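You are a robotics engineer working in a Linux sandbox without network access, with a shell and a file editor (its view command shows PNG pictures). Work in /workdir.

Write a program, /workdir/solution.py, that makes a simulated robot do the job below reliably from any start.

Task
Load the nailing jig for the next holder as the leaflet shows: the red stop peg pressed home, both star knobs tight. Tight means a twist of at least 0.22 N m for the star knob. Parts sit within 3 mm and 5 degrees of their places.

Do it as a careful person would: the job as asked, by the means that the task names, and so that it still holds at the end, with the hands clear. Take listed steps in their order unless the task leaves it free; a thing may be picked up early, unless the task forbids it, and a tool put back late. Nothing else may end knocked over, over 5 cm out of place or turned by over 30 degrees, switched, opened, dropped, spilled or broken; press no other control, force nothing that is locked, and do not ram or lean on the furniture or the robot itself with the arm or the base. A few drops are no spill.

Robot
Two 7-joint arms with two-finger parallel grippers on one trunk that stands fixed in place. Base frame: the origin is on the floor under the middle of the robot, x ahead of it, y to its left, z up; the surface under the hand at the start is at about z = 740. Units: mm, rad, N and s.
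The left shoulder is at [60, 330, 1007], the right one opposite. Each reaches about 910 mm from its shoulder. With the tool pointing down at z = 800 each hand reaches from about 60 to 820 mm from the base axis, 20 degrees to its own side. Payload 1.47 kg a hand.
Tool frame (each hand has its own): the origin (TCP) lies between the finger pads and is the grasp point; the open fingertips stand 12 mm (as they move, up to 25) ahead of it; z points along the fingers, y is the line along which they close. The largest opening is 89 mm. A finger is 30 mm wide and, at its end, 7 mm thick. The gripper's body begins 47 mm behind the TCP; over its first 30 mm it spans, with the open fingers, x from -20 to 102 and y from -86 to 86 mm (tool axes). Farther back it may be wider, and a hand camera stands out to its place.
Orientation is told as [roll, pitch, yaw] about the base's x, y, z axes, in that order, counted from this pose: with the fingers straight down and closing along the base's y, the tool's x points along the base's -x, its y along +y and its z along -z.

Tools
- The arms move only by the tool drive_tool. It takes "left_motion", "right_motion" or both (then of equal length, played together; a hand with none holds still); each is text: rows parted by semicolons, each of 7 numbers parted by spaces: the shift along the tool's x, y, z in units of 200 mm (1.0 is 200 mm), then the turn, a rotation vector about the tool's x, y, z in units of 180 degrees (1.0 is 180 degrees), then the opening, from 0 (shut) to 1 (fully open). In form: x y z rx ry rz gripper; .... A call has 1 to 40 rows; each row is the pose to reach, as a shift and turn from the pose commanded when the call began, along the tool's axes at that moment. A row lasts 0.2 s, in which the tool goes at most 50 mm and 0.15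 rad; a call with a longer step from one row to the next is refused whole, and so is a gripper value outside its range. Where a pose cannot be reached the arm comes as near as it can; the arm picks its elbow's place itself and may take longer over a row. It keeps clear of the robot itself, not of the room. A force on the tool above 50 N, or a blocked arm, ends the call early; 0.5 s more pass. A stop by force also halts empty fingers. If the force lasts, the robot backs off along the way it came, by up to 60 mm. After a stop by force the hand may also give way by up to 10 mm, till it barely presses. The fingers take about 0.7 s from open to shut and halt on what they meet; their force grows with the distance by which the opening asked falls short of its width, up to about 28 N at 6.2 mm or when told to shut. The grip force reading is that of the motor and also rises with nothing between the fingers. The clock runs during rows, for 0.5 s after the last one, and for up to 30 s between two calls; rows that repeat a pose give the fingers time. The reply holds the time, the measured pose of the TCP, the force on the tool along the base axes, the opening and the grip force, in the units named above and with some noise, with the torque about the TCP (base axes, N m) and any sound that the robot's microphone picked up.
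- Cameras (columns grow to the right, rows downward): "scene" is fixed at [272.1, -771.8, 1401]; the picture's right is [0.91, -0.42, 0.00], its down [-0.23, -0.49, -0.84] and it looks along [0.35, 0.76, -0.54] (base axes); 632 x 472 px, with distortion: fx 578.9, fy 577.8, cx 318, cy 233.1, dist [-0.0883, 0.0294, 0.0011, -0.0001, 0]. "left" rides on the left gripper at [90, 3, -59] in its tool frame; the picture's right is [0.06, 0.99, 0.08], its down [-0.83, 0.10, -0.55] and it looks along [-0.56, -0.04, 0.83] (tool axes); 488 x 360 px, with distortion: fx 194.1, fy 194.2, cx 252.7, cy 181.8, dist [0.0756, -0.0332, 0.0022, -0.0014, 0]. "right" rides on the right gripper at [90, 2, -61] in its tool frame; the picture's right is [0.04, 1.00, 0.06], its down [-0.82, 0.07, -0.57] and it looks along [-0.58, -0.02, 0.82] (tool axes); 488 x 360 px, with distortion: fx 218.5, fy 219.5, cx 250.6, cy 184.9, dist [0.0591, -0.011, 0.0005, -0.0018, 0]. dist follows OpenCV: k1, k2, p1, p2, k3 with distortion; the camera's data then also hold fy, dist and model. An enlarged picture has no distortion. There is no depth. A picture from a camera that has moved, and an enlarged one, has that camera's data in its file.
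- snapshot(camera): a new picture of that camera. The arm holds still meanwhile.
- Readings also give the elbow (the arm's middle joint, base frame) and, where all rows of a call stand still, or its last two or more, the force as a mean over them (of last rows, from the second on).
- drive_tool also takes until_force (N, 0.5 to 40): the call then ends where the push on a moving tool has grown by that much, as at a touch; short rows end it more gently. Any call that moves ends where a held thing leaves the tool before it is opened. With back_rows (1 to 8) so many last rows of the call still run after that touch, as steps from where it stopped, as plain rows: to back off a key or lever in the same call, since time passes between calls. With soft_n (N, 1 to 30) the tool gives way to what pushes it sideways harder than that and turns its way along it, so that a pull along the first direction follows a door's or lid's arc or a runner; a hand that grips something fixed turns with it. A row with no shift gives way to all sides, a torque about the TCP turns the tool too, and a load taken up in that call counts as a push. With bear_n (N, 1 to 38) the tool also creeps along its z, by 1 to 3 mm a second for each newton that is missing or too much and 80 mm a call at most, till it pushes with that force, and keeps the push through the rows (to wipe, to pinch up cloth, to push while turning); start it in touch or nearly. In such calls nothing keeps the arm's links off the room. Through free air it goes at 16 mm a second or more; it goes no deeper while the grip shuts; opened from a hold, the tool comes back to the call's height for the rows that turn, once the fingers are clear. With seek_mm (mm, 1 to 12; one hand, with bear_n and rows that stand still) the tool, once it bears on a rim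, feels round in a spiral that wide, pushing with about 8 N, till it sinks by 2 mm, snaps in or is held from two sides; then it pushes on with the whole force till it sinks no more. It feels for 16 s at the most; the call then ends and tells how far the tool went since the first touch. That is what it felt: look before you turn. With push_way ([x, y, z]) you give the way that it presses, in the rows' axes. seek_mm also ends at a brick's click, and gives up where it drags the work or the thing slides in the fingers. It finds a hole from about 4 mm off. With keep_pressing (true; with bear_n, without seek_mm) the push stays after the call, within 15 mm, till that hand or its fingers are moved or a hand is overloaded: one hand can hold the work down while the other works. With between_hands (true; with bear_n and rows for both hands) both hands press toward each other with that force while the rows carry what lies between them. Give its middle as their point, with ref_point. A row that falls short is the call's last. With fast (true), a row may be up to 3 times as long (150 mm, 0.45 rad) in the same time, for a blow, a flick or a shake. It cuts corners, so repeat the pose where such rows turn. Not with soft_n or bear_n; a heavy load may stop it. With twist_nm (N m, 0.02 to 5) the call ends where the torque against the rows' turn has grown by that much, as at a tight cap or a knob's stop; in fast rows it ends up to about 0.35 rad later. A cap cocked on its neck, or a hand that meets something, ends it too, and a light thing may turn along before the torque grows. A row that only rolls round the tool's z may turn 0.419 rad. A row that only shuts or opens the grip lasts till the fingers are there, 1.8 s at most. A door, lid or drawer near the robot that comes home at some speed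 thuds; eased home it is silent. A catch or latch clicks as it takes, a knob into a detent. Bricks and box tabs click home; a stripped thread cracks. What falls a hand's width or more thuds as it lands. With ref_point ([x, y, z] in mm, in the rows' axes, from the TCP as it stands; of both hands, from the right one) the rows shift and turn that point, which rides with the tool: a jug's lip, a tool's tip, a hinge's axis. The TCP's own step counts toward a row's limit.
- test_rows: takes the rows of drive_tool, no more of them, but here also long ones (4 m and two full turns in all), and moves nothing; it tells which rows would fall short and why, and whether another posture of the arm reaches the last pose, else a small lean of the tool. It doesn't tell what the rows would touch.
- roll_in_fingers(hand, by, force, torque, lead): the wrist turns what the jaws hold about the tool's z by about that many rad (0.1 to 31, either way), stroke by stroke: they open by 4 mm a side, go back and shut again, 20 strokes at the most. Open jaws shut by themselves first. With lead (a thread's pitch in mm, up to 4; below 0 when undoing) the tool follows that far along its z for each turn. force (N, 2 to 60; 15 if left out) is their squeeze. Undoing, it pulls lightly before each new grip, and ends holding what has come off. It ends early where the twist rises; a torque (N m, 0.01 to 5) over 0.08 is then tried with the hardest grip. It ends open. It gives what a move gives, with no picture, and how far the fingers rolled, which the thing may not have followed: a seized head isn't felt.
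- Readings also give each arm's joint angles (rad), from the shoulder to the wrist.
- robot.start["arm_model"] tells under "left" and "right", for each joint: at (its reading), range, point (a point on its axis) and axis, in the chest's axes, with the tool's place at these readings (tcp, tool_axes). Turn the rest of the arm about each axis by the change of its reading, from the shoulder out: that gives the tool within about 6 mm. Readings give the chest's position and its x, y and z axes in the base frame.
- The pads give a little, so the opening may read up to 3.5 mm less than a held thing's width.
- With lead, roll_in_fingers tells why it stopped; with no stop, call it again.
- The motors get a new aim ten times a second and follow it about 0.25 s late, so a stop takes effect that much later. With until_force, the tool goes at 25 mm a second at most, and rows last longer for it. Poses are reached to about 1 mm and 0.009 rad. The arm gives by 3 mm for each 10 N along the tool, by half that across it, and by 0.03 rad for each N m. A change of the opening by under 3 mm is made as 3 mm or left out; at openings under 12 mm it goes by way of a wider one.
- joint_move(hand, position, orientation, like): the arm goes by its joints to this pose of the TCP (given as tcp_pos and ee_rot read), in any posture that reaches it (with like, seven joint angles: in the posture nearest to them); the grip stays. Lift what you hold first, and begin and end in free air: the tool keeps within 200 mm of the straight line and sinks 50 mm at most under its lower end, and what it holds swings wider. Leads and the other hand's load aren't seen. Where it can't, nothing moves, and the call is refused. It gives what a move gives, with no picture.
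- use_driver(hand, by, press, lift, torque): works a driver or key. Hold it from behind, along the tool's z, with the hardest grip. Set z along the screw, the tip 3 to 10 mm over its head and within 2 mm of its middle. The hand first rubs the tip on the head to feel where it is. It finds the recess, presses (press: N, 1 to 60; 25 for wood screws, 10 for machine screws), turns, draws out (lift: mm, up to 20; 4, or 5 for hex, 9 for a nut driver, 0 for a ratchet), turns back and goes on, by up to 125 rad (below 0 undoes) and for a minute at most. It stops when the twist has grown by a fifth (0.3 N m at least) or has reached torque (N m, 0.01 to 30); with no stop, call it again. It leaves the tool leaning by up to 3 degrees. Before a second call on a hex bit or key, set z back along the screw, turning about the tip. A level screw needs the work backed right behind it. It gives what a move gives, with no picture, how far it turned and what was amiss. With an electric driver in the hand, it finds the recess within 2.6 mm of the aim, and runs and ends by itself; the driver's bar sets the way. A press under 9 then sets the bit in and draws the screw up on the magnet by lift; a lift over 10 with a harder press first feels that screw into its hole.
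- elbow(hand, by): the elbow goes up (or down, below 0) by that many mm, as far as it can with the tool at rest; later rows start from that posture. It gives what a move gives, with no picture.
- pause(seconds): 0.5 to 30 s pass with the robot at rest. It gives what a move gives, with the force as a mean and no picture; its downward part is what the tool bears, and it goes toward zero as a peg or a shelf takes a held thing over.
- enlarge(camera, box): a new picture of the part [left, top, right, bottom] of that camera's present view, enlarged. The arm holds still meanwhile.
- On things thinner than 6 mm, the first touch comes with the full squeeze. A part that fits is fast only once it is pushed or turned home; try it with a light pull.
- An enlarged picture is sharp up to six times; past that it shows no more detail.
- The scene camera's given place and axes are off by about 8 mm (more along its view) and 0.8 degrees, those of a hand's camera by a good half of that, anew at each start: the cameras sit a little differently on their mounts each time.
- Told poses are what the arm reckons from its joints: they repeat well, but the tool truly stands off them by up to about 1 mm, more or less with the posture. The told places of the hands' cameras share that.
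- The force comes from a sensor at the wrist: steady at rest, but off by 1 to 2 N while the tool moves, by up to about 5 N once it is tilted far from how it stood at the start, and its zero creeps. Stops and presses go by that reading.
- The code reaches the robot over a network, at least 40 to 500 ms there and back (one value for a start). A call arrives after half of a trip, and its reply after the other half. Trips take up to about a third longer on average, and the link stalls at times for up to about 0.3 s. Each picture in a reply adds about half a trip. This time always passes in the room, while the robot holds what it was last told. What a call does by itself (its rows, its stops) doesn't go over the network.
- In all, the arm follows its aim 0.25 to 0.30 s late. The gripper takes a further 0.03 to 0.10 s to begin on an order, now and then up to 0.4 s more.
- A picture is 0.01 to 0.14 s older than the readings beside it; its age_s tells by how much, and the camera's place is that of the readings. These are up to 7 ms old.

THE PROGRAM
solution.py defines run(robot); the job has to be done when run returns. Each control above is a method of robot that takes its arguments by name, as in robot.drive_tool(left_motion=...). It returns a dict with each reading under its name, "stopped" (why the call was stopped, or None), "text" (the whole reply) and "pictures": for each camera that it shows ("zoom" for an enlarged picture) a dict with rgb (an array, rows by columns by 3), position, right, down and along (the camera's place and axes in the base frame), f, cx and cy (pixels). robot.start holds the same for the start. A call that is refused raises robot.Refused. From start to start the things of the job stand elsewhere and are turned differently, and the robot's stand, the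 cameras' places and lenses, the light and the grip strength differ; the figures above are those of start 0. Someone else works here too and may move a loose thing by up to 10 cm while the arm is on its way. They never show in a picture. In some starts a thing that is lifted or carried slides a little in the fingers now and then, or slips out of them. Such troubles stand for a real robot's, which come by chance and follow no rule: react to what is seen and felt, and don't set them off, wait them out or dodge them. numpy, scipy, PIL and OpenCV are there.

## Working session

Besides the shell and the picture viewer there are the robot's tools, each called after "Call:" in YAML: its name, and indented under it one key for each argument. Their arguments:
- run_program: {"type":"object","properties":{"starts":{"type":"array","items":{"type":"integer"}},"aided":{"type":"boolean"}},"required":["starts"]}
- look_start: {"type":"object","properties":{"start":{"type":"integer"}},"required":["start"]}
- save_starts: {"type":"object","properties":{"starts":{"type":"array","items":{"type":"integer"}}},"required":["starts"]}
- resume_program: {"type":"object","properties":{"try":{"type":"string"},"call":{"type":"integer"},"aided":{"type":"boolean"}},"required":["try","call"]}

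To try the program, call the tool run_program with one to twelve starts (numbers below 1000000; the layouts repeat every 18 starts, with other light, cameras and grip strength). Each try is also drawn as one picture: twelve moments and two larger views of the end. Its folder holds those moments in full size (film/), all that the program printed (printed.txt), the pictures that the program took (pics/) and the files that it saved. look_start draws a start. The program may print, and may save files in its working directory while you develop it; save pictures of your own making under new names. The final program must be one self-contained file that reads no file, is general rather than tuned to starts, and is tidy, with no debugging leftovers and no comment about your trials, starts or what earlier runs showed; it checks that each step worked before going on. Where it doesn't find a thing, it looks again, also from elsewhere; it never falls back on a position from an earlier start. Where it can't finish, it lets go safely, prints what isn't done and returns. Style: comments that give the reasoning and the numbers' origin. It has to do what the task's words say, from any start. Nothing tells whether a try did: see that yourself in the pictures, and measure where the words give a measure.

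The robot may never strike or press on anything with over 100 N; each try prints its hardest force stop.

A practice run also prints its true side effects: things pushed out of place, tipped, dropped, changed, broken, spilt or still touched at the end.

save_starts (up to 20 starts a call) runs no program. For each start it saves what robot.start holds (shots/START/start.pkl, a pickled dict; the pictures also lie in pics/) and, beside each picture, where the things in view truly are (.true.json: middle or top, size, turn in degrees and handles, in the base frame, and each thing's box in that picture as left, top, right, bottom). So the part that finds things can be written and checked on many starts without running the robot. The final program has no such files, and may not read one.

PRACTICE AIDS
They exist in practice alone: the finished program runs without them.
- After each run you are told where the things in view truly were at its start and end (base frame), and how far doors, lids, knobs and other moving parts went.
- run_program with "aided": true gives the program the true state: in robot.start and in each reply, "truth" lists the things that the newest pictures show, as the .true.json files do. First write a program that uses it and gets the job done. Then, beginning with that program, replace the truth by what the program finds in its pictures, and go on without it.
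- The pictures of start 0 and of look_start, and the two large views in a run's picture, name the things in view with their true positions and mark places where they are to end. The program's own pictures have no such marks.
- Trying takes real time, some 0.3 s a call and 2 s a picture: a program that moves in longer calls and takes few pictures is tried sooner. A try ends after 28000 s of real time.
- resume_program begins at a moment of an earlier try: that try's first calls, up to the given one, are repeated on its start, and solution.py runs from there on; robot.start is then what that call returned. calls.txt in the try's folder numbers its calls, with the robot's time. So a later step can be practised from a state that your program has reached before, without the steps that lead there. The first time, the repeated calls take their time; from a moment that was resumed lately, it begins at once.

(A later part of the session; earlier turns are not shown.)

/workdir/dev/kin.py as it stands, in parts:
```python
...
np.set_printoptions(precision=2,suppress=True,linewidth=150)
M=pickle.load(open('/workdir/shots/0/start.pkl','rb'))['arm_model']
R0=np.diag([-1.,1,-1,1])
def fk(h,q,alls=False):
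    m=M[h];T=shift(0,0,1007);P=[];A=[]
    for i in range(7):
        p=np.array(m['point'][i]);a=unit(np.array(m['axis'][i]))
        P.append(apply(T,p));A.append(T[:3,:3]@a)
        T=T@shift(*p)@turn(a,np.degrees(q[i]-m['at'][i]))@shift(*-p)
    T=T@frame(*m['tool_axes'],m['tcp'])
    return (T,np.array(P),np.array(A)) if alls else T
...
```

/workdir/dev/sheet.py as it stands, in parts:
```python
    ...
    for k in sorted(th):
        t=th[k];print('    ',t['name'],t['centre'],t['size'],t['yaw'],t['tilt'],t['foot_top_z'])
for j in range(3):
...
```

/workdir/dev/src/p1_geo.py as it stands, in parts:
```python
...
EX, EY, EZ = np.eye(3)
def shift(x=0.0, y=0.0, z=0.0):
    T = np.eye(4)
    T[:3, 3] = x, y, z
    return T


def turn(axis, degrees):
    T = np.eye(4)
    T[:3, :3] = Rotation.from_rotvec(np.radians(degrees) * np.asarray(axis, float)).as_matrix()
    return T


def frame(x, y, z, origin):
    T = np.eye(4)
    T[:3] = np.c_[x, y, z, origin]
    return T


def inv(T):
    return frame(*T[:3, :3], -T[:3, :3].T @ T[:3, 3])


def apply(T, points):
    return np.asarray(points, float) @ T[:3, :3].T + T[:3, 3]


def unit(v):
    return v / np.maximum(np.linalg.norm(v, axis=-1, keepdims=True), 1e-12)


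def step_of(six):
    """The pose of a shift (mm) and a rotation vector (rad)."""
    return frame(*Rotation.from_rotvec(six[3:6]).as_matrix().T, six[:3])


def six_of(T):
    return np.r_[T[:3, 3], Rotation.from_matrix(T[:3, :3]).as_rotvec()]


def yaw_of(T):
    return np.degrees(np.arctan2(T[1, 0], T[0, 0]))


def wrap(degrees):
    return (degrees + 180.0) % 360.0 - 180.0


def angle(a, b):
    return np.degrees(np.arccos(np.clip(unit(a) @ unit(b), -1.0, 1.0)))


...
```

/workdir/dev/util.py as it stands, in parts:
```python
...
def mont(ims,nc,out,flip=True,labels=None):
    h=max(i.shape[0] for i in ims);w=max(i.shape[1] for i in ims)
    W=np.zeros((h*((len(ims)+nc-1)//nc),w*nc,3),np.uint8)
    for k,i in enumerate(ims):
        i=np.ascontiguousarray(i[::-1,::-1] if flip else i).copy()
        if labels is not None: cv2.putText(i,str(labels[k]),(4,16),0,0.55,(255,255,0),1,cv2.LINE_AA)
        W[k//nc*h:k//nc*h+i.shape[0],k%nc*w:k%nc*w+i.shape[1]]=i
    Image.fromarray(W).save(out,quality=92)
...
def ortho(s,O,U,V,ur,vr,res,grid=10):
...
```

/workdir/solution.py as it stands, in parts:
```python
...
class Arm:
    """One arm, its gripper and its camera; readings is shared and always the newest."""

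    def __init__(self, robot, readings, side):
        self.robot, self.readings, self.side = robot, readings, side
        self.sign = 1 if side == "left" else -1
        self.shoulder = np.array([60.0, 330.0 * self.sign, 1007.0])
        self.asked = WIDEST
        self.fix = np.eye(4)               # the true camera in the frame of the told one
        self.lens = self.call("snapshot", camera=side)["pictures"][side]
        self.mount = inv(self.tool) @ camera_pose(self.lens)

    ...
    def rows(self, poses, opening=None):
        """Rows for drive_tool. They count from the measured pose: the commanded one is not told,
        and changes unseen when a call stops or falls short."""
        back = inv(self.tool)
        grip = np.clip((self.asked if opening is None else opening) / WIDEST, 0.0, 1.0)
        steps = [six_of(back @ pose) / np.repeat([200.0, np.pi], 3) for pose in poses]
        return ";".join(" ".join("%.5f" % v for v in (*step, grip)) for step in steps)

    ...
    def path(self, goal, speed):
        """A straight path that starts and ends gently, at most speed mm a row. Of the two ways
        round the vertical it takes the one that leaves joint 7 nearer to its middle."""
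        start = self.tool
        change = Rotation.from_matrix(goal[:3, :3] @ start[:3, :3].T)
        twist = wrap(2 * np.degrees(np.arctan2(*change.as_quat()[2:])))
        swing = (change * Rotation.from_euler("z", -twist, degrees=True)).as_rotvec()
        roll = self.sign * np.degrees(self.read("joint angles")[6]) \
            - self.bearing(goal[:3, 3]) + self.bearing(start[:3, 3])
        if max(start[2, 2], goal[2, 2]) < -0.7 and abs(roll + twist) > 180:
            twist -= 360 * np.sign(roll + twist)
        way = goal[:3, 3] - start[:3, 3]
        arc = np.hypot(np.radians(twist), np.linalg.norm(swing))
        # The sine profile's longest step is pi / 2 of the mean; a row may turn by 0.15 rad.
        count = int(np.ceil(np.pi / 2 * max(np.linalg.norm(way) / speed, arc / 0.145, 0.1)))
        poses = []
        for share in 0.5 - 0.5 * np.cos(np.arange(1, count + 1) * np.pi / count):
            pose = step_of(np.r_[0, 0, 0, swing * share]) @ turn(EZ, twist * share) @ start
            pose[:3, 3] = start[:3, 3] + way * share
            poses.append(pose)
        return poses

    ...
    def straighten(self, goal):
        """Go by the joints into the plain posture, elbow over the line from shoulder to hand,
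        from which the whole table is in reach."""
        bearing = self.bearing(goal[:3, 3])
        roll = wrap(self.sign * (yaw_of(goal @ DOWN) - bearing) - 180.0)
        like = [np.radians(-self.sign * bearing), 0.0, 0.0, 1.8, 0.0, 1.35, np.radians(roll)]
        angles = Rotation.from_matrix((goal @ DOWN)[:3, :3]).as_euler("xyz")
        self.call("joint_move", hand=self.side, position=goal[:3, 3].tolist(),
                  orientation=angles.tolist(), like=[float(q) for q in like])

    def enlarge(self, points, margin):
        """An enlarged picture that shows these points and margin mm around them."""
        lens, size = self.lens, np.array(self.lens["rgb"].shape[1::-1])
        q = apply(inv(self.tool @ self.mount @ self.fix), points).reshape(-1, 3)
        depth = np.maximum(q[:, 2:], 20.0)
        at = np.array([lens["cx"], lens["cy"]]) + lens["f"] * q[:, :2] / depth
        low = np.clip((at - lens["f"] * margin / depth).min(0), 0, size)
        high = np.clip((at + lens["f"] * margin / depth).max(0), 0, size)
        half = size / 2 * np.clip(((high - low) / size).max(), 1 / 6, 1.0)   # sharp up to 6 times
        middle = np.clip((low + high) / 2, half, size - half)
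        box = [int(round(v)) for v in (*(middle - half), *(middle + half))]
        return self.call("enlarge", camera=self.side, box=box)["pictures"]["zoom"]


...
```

```bash
cd /workdir/dev; cat > t.py <<'E'
from util import *
import json,glob
ims=[]
for i in [0,2,3,4,5,6,7,8,9,10,11,12]:
    S=pickle.load(open(f'../runs/007_start{i}/shots.pkl','rb'))
    z=[t for t in json.load(open(f'../shots/{i}/pics/000_scene.true.json'))['things'] if 'guide' in t['name'] or 'core' in t['name']][0]['foot_top_z'][0]
    im=ortho(S[0],(0,0,z),(0,-1,0),(1,0,0),(-640,200),(380,900),1.4,grid=0)
    im=(255*(im/255)**.7).astype(np.uint8)
    for y in range(-200,641,100):
        x=int((640-y)/1.4); cv2.line(im,(x,340),(x,371),(255,255,0),1); cv2.putText(im,str(y),(x+2,365),0,.4,(255,255,0),1)
    for x in range(400,900,100):
        v=int((900-x)/1.4); cv2.line(im,(0,v),(20,v),(255,255,0),1); cv2.putText(im,str(x),(2,v-2),0,.4,(255,255,0),1)
    ims.append(im)
mont(ims,3,'a.png',flip=False,labels=[0,2,3,4,5,6,7,8,9,10,11,12])
E
python t.py
```

```text
(no output)
```

View /workdir/dev/a.png

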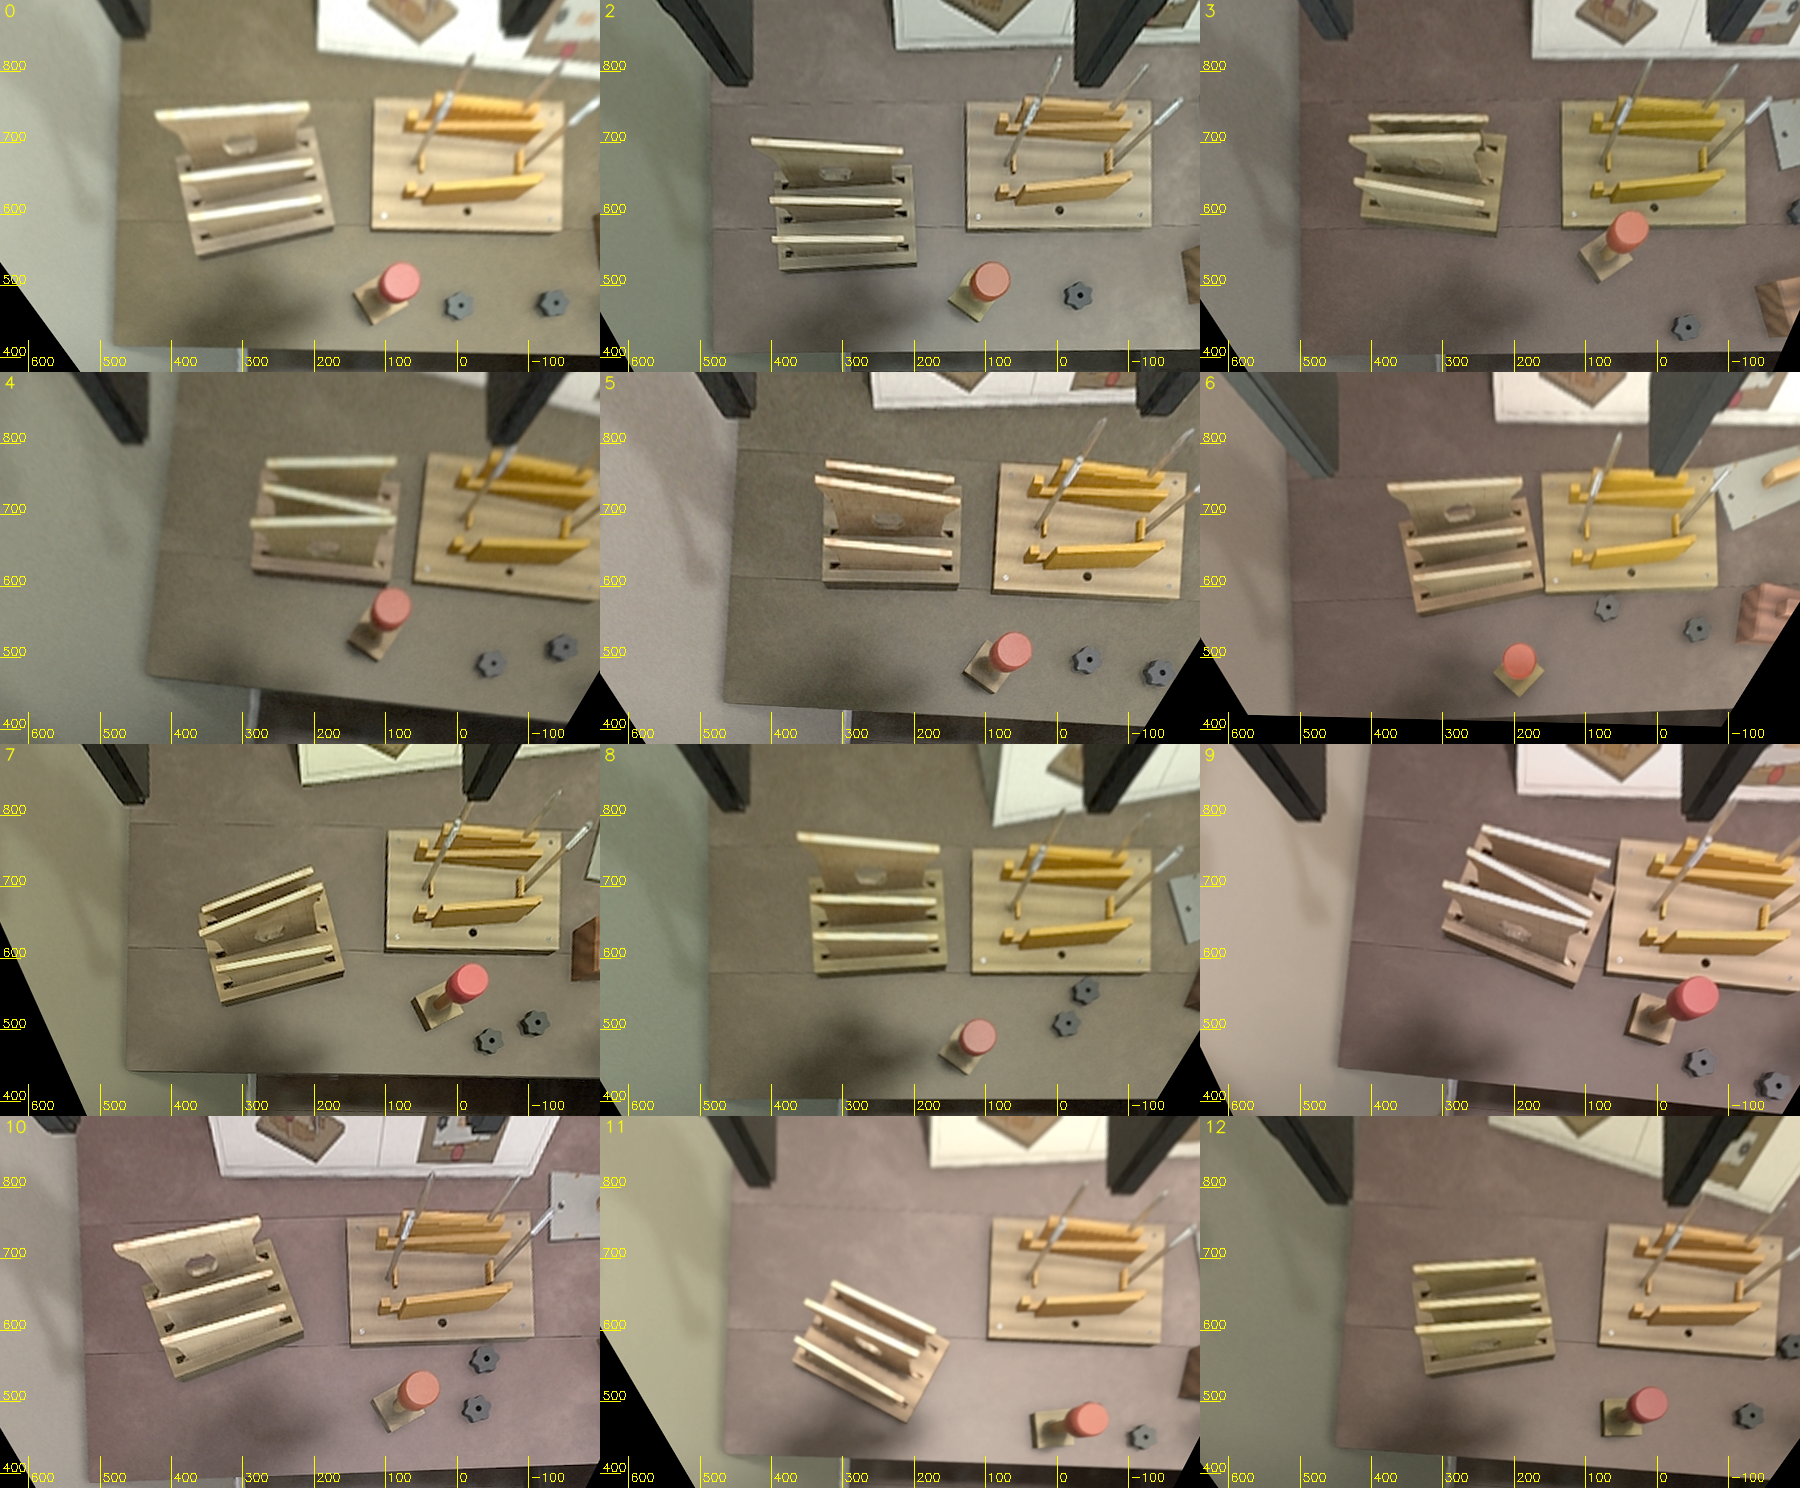

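```bash
cd /workdir/dev; cat > src/p4_arm.py <<'E'


# --------------------------------------------------------------------------
# The arms
# --------------------------------------------------------------------------
DOWN = np.diag([-1.0, 1.0, -1.0, 1.0])     # the tool at roll = pitch = yaw = 0
WIDEST = 88.8                              # what the opening reads when fully open


def pointing_down(x, y, z, yaw):
    return shift(x, y, z) @ turn(EZ, yaw) @ DOWN


def camera_pose(picture):
    axes = Rotation.from_matrix(np.c_[picture["right"], picture["down"], picture["along"]])
    return frame(*axes.as_matrix().T, picture["position"])


class Arm:
    """One arm, its gripper and its camera; readings is shared and always the newest."""

    def __init__(self, robot, readings, side):
        self.robot, self.readings, self.side = robot, readings, side
        self.sign = 1 if side == "left" else -1
        self.model = readings["arm_model"][side]
        self.chest = frame(*np.array(readings["chest axes"]), readings["chest position"])
        self.shoulder = apply(self.chest, self.model["point"][0])
        self.asked = WIDEST
        self.fix = np.eye(4)               # the true camera in the frame of the told one
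        self.lens = self.call("snapshot", camera=side)["pictures"][side]
        self.mount = inv(self.tool) @ camera_pose(self.lens)

    def call(self, name, **arguments):
        reply = getattr(self.robot, name)(**arguments)
        self.readings.update(reply)
        return reply

    def read(self, name):
        return np.array(self.readings[self.side + "_" + name], float)

    @property
    def tool(self):
        rotation = Rotation.from_euler("xyz", self.read("ee_rot")).as_matrix()
        return frame(*rotation.T, self.read("tcp_pos")) @ DOWN

    @property
    def opening(self):
        return float(self.read("opening"))

    def chain(self, joints):
        """The tool's pose and a point and the direction of each joint's axis."""
        T, points, axes = self.chest, [], []
        for q, at, point, axis in zip(joints, *(self.model[k] for k in ("at", "point", "axis"))):
            point, axis = np.array(point), unit(np.array(axis))
            points.append(apply(T, point))
            axes.append(T[:3, :3] @ axis)
            T = T @ shift(*point) @ turn(axis, np.degrees(q - at)) @ shift(*-point)
        return T @ frame(*self.model["tool_axes"], self.model["tcp"]), np.array(points), np.array(axes)

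    def posture(self, goal):
        """The plain posture at this pose, or None: joint 3 at zero, so that the elbow stays over
        the line from shoulder to wrist. Left to itself the elbow drifts out toward the wall."""
        hub = apply(goal, [0.0, 0.0, -250.0]) - self.shoulder
        bearing = np.arctan2(hub[1], hub[0])
        # Start from the tool pointing down, and lean it over to the goal in a few steps.
        lean = np.cross(-EZ, goal[:3, 2])
        lean = unit(lean) * np.radians(angle(-EZ, goal[:3, 2]))
        upright = step_of(np.r_[0, 0, 0, -lean]) @ goal
        roll = wrap(self.sign * (yaw_of(upright @ DOWN) - np.degrees(bearing)) - 180.0)
        joints = np.array([-self.sign * bearing, 0.3, 0.0, 1.5, 0.0, 1.3, np.radians(roll)])
        for share in np.minimum(np.arange(40) / 12.0, 1.0):
            aim = step_of(np.r_[0, 0, 0, lean * share]) @ upright
            aim[:3, 3] = self.shoulder + hub + 250.0 * aim[:3, 2]
            tool, points, axes = self.chain(joints)
            error = np.r_[(aim - tool)[:3, 3] / 300.0, six_of(aim @ inv(tool))[3:]]
            if share == 1.0 and np.linalg.norm(error) < 1e-3:
                joints[6] = np.radians(wrap(np.degrees(joints[6])))
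                low, high = np.array(self.model["range"]).T
                return joints if np.all((joints > low + 0.1) & (joints < high - 0.1)) else None
            J = np.r_[np.cross(axes, tool[:3, 3] - points).T / 300.0, axes.T]
            J[:, 2] = 0.0
            step = J.T @ np.linalg.solve(J @ J.T + 1e-4 * np.eye(6), error)
            joints += step * min(1.0, 0.3 / np.abs(step).max())
        return None

    def rows(self, poses, opening=None):
        """Rows for drive_tool. They count from the measured pose: the commanded one is not told,
        and changes unseen when a call stops or falls short."""
        back = inv(self.tool)
        grip = np.clip((self.asked if opening is None else opening) / WIDEST, 0.0, 1.0)
        steps = [six_of(back @ pose) / np.repeat([200.0, np.pi], 3) for pose in poses]
        return ";".join(" ".join("%.5f" % v for v in (*step, grip)) for step in steps)

    def drive(self, poses, **stops):
        return self.call("drive_tool", **{self.side + "_motion": self.rows(poses)}, **stops)

    def line(self, goal, speed, start=None):
        """A straight path that starts and ends gently, at most speed mm a row."""
        start = self.tool if start is None else start
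        six = six_of(inv(start) @ goal)
        # The sine profile's longest step is pi / 2 of the mean; a row may turn by 0.15 rad.
        count = np.pi / 2 * max(np.linalg.norm(six[:3]) / speed, np.linalg.norm(six[3:]) / 0.14)
        count = int(np.clip(np.ceil(count), 1, 40))
        shares = 0.5 - 0.5 * np.cos(np.arange(1, count + 1) * np.pi / count)
        return [start @ step_of(six * share) for share in shares]

    def go(self, goal, speed=40.0, **stops):
        """Go straight to a goal nearby; False if something stopped the arm."""
        return not self.drive(self.line(goal, speed), **stops)["stopped"]

    def swing(self, goal):
        """Go by the joints, through free air, into the plain posture at the goal."""
        angles = Rotation.from_matrix((goal @ DOWN)[:3, :3]).as_euler("xyz")
        self.call("joint_move", hand=self.side, position=goal[:3, 3].tolist(),
                  orientation=angles.tolist(), like=self.posture(goal).tolist())

    def miss(self, goal):
        error = six_of(inv(self.tool) @ goal)
        return np.linalg.norm(error[:3]), np.degrees(np.linalg.norm(error[3:]))

    def open_to(self, opening):
        self.asked = min(opening, WIDEST)
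        self.drive([self.tool] * 2)

    def enlarge(self, points, margin):
        """An enlarged picture that shows these points and margin mm around them."""
        lens, size = self.lens, np.array(self.lens["rgb"].shape[1::-1])
        q = apply(inv(self.tool @ self.mount @ self.fix), points).reshape(-1, 3)
        depth = np.maximum(q[:, 2:], 20.0)
        at = np.array([lens["cx"], lens["cy"]]) + lens["f"] * q[:, :2] / depth
        low = np.clip((at - lens["f"] * margin / depth).min(0), 0, size)
        high = np.clip((at + lens["f"] * margin / depth).max(0), 0, size)
        half = size / 2 * np.clip(((high - low) / size).max(), 1 / 6, 1.0)   # sharp up to 6 times
        middle = np.clip((low + high) / 2, half, size - half)
        box = [int(round(v)) for v in (*(middle - half), *(middle + half))]
        return self.call("enlarge", camera=self.side, box=box)["pictures"]["zoom"]
E
cat > e5.py <<'E'


import pickle, time
def run(robot):
    np.set_printoptions(precision=2,suppress=True,linewidth=170)
    R=dict(robot.start); arms=[Arm(robot,R,s) for s in('left','right')]; shots=[]
    def st(a,n,goal=None): print(n,a.side,'t',R['time'],'q',a.read('joint angles'),'e',(a.tool-goal)[:3,3],np.degrees(six_of(a.tool@inv(goal))[3:]),R['stopped'],[l for l in R['text'].split('\n') if not l.startswith(('left_','right_','chest','time','left joints','right joints'))])
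    L,A=arms
    for a in arms:
        g=pointing_down(420,260*a.sign,1060,60*a.sign); t=time.time(); q=a.posture(g); print(q,time.time()-t); a.swing(g); st(a,'home',g)
    for r in (690,700,705,710,714):
        g=pointing_down(60+r*np.cos(.5),-330+r*np.sin(.5),930-40,-90)
        q=A.posture(g); print(r,q)
        if r==690: A.swing(shift(-10,0,40)@g)
        A.go(g); st(A,'reach',g)
    g=pointing_down(640,-10,900,-90); A.go(g); st(A,'back',g)
    for k in range(3): A.call('pause',seconds=.5); st(A,'pause',g)
    for k in range(4): A.go(g); st(A,'again',g)
    for k in range(6):
        A.call('drive_tool',right_motion='0.001 0 0 0 0 0 1'); st(A,'y+0.2',g)
    for k in range(6):
        A.call('drive_tool',right_motion='-0.001 0 0 0 0 0 1'); st(A,'y-0.2',g)
    for k in range(4):
        A.call('drive_tool',right_motion='0 0.002 0 0 0 0 1'); st(A,'x+0.4',g)
    for k in range(4):
        A.call('drive_tool',right_motion='0 0 0.025 0 0 0 1',until_force=5); st(A,'z-5',g)
    g=pointing_down(420,-260,1060,-60); A.swing(g); st(A,'home',g)
    g=pointing_down(560,200,960,180); L.swing(g); st(L,'180',g)
    g=shift(560,60,960)@turn(EX,-90)@pointing_down(0,0,0,180); print(g[:3],L.posture(g)); L.swing(g); st(L,'level',g); print(L.read('elbow'))
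    h=pointing_down(560-76,60-40,1040,0); A.swing(h); st(A,'over',h)
    h=pointing_down(560-76,60-40,965,0); A.go(h); st(A,'down',h)
    for a in arms: shots.append(a.call('snapshot',camera=a.side)['pictures'][a.side]['rgb'])
    shots.append(A.call('snapshot',camera='scene')['pictures']['scene']['rgb'])
    pickle.dump(shots,open('shots.pkl','wb'))
E
cat src/p1_geo.py src/p4_arm.py e5.py > ../solution.py
```

```text
(no output)
```

Call:
run_program:
  starts: [0]

```text
start 0: the program ran to its end; ended at 68 s after 46 calls; force stops 0; side effects: none; picture: runs/008_start0/film.png
truly, at the start (base frame, mm): side slat middle [616.0, 279.0, 772.0], turned -78.0 degrees; side slat middle [572.0, 270.0, 772.0], turned -78.0 degrees; tapered core middle [560.0, -251.0, 769.0], turned -83.0 degrees; face slat middle [661.0, 287.0, 790.0], turned -78.0 degrees; nail guide middle [689.0, -293.0, 754.0], turned -99.0 degrees; stop peg middle [476.0, 114.0, 797.0], turned 86.0 degrees; star knob middle [465.0, 6.0, 748.0], turned -91.0 degrees; star knob middle [467.0, -121.0, 748.0], turned -114.0 degrees; peg block middle [476.0, 114.0, 751.0], turned -60.0 degrees
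truly, at the end (base frame, mm): side slat middle [616.0, 279.0, 772.0], turned -78.0 degrees; side slat middle [572.0, 270.0, 772.0], turned -78.0 degrees; tapered core middle [560.0, -251.0, 769.0], turned -83.0 degrees; face slat middle [661.0, 287.0, 790.0], turned -78.0 degrees; nail guide middle [689.0, -293.0, 754.0], turned -99.0 degrees; stop peg middle [476.0, 114.0, 797.0], turned 86.0 degrees; star knob middle [465.0, 6.0, 748.0], turned -91.0 degrees; star knob middle [467.0, -121.0, 748.0], turned -114.0 degrees; peg block middle [476.0, 114.0, 751.0], turned -60.0 degrees; slat stand middle [616.0, 278.0, 752.0], turned -78.0 degrees; leaflet middle [900.0, -39.0, 880.0], turned -96.0 degrees
0.11  0.27] None []
y+0.2 right t 32.6 q [ 0.42  0.75  0.14  1.16 -0.1   1.24 -1.02] e [-0.9  0.5 -0.3] [-0.11  0.11  0.27] None []
y+0.2 right t 33.6 q [ 0.42  0.76  0.14  1.15 -0.1   1.24 -1.02] e [-0.5  1.6 -0.5] [-0.11  0.11  0.27] None []
y-0.2 right t 34.8 q [ 0.42  0.76  0.14  1.15 -0.1   1.24 -1.02] e [-0.4  1.6 -0.4] [-0.11  0.11  0.27] None []
y-0.2 right t 36.8 q [ 0.42  0.75  0.14  1.16 -0.1   1.24 -1.02] e [-1.   0.8 -0.3] [-0.11  0.11  0.27] None []
y-0.2 right t 38.7 q [ 0.42  0.75  0.14  1.16 -0.1   1.24 -1.02] e [-1.1  0.8 -0.3] [-0.11  0.11  0.27] None []
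y-0.2 right t 39.8 q [ 0.42  0.75  0.14  1.16 -0.1   1.24 -1.02] e [-1.1  0.8 -0.4] [-0.11  0.11  0.27] None []
y-0.2 right t 41.0 q [ 0.42  0.75  0.14  1.16 -0.1   1.24 -1.02] e [-1.1  0.8 -0.4] [-0.11  0.11  0.27] None []
y-0.2 right t 42.1 q [ 0.42  0.75  0.14  1.16 -0.1   1.24 -1.02] e [-1.1  0.8 -0.4] [-0.11  0.11  0.27] None []
x+0.4 right t 43.3 q [ 0.42  0.76  0.14  1.15 -0.1   1.24 -1.02] e [ 0.1  0.2 -0.4] [-0.11  0.11  0.27] None []
x+0.4 right t 44.5 q [ 0.42  0.76  0.14  1.15 -0.1   1.24 -1.02] e [ 0.   0.3 -0.3] [-0.11  0.11  0.27] None []
x+0.4 right t 45.6 q [ 0.41  0.76  0.14  1.15 -0.1   1.25 -1.02] e [ 0.9  0.  -0.2] [-0.11  0.11  0.27] None []
x+0.4 right t 46.8 q [ 0.41  0.76  0.14  1.15 -0.1   1.24 -1.02] e [ 0.9  0.  -0.3] [-0.11  0.11  0.27] None []
z-5 right t 48.0 q [ 0.41  0.76  0.14  1.16 -0.11  1.24 -1.02] e [ 0.9  0.2 -4.8] [-0.11  0.11  0.27] None []
z-5 right t 49.1 q [ 0.41  0.77  0.14  1.16 -0.11  1.23 -1.02] e [ 1.5  0.3 -9.1] [-0.11 -0.    0.27] None []
z-5 right t 50.4 q [ 0.41  0.77  0.14  1.18 -0.11  1.21 -1.02] e [  1.1  -0.5 -14.7] [-0.23  0.11  0.27] None []
z-5 right t 51.5 q [ 0.41  0.77  0.14  1.18 -0.11  1.2  -1.02] e [  1.1  -0.4 -20.4] [-0.23  0.11  0.27] None []
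home right t 54.0 q [ 0.21 -0.38 -0.02  2.15 -0.    1.37 -1.9 ] e [ 0.  -0.3 -0.2] [ 0.26 -0.11  0.07] None []
180 left t 57.5 q [ 0.2   0.16  0.06  1.87 -0.01  1.11  0.26] e [-0.1 -0.4 -0.2] [-0.11 -0.23  0.09] None []
[[  1.  -0.   0. 560.]
 [ -0.  -0.  -1.  60.]
 [  0.   1.  -0. 960.]] [ 0.05  0.48  0.    2.    1.61  1.54 -0.91]
level left t 60.5 q [ 0.06  0.48 -0.01  2.    1.61  1.54 -0.91] e [-0.2 -0.2  0.3] [-0.13 -0.11 -0.09] None []
[ 242.   320.2 1242. ]
over right t 63.2 q [ 0.65  0.25  0.05  1.51 -0.01  1.38 -2.44] e [ 0.5 -1.2  1.1] [-0.11  0.23 -0.23] None []
down right t 65.5 q [ 0.64  0.27  0.06  1.71 -0.02  1.16 -2.44] e [ 0.5  1.4 -0.7] [-0.11 -0.17  0.29] None []
```

```bash
cd /workdir; head -32 runs/008_start0/printed.txt; cd dev; python - <<'E'
from util import *
S=pickle.load(open('../runs/008_start0/shots.pkl','rb'))
mont([S[0][::-1,::-1],S[1][::-1,::-1],S[2]],3,'a.png',flip=False)
E
```

```text
[ 0.19 -0.38  0.    2.15 -0.    1.37 -1.9 ] 0.004657268524169922
home left t 2.9 q [ 0.2  -0.38 -0.01  2.15 -0.    1.37 -1.9 ] e [0.  0.7 0.2] [-0.06 -0.1   0.28] None []
[ 0.19 -0.38  0.    2.15  0.    1.37 -1.9 ] 0.004749774932861328
home right t 5.5 q [ 0.21 -0.38 -0.02  2.15 -0.    1.37 -1.9 ] e [-0.3  0.1 -0.5] [ 0.13  0.01 -0.16] None []
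690 [ 0.5   0.91  0.    0.91 -0.    1.32 -1.07]
reach right t 11.0 q [ 0.5   0.91 -0.    0.92  0.    1.32 -1.07] e [ 0.37 -0.2  -0.9 ] [ 0.    0.   -0.01] None []
700 [ 0.5   0.99  0.    0.77 -0.    1.38 -1.07]
reach right t 12.1 q [ 0.5   0.98 -0.    0.78  0.    1.38 -1.07] e [-0.61  0.7  -0.1 ] [ 0.    0.   -0.01] None []
705 [ 0.5   1.04  0.    0.68 -0.    1.42 -1.07]
reach right t 13.4 q [ 0.5   1.04 -0.    0.68  0.    1.42 -1.07] e [ 0.5 -0.6 -0.2] [ 0.    0.   -0.01] None []
710 [ 0.5   1.12  0.    0.54 -0.    1.49 -1.07]
reach right t 14.6 q [ 0.5   1.11 -0.    0.55  0.    1.48 -1.07] e [-0.18  0.51  0.8 ] [ 0.11 -0.11 -0.01] None []
714 None
reach right t 16.5 q [ 0.46  1.19  0.17  0.41 -0.16  1.54 -1.04] e [-1.19 -1.61 -2.2 ] [-0.11 -0.    0.22] None []
back right t 18.0 q [ 0.42  0.76  0.14  1.14 -0.1   1.25 -1.01] e [0.7 1.7 1.7] [-0.11  0.   -0.3 ] None []
pause right t 19.4 q [ 0.42  0.76  0.14  1.14 -0.1   1.25 -1.01] e [1.  1.8 1.6] [-0.11  0.11 -0.18] None []
pause right t 20.9 q [ 0.42  0.76  0.14  1.14 -0.1   1.25 -1.01] e [1.  1.8 1.6] [-0.11  0.11 -0.18] None []
pause right t 22.2 q [ 0.42  0.76  0.14  1.14 -0.1   1.25 -1.01] e [1.  1.9 1.6] [-0.11  0.11 -0.18] None []
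again right t 23.4 q [ 0.42  0.75  0.14  1.15 -0.1   1.24 -1.01] e [-0.1 -0.1  0.3] [-0.11  0.11 -0.18] None []
again right t 24.5 q [ 0.41  0.75  0.15  1.17 -0.1   1.23 -1.02] e [ 0.6 -0.2  0.1] [ 0.29 -0.11  0.27] None []
again right t 25.6 q [ 0.42  0.76  0.14  1.15 -0.1   1.24 -1.01] e [ 0.4  0.  -0.4] [-0.11  0.11 -0.3 ] None []
again right t 26.7 q [ 0.42  0.75  0.14  1.15 -0.1   1.24 -1.02] e [ 0.1  0.2 -0.3] [-0.11  0.11  0.27] None []
y+0.2 right t 27.9 q [ 0.42  0.76  0.14  1.15 -0.1   1.24 -1.02] e [ 0.1  0.2 -0.3] [-0.11  0.11  0.27] None []
y+0.2 right t 29.1 q [ 0.42  0.75  0.14  1.16 -0.1   1.24 -1.02] e [-1.   0.6 -0.3] [-0.11  0.11  0.27] None []
y+0.2 right t 30.2 q [ 0.42  0.75  0.14  1.16 -0.1   1.24 -1.02] e [-0.9  0.5 -0.3] [-0.11  0.11  0.27] None []
y+0.2 right t 31.4 q [ 0.42  0.75  0.14  1.16 -0.1   1.24 -1.02] e [-0.9  0.5 -0.3] [-0.11  0.11  0.27] None []
y+0.2 right t 32.6 q [ 0.42  0.75  0.14  1.16 -0.1   1.24 -1.02] e [-0.9  0.5 -0.3] [-0.11  0.11  0.27] None []
y+0.2 right t 33.6 q [ 0.42  0.76  0.14  1.15 -0.1   1.24 -1.02] e [-0.5  1.6 -0.5] [-0.11  0.11  0.27] None []
y-0.2 right t 34.8 q [ 0.42  0.76  0.14  1.15 -0.1   1.24 -1.02] e [-0.4  1.6 -0.4] [-0.11  0.11  0.27] None []
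y-0.2 right t 36.8 q [ 0.42  0.75  0.14  1.16 -0.1   1.24 -1.02] e [-1.   0.8 -0.3] [-0.11  0.11  0.27] None []
y-0.2 right t 38.7 q [ 0.42  0.75  0.14  1.16 -0.1   1.24 -1.02] e [-1.1  0.8 -0.3] [-0.11  0.11  0.27] None []
y-0.2 right t 39.8 q [ 0.42  0.75  0.14  1.16 -0.1   1.24 -1.02] e [-1.1  0.8 -0.4] [-0.11  0.11  0.27] None []
```

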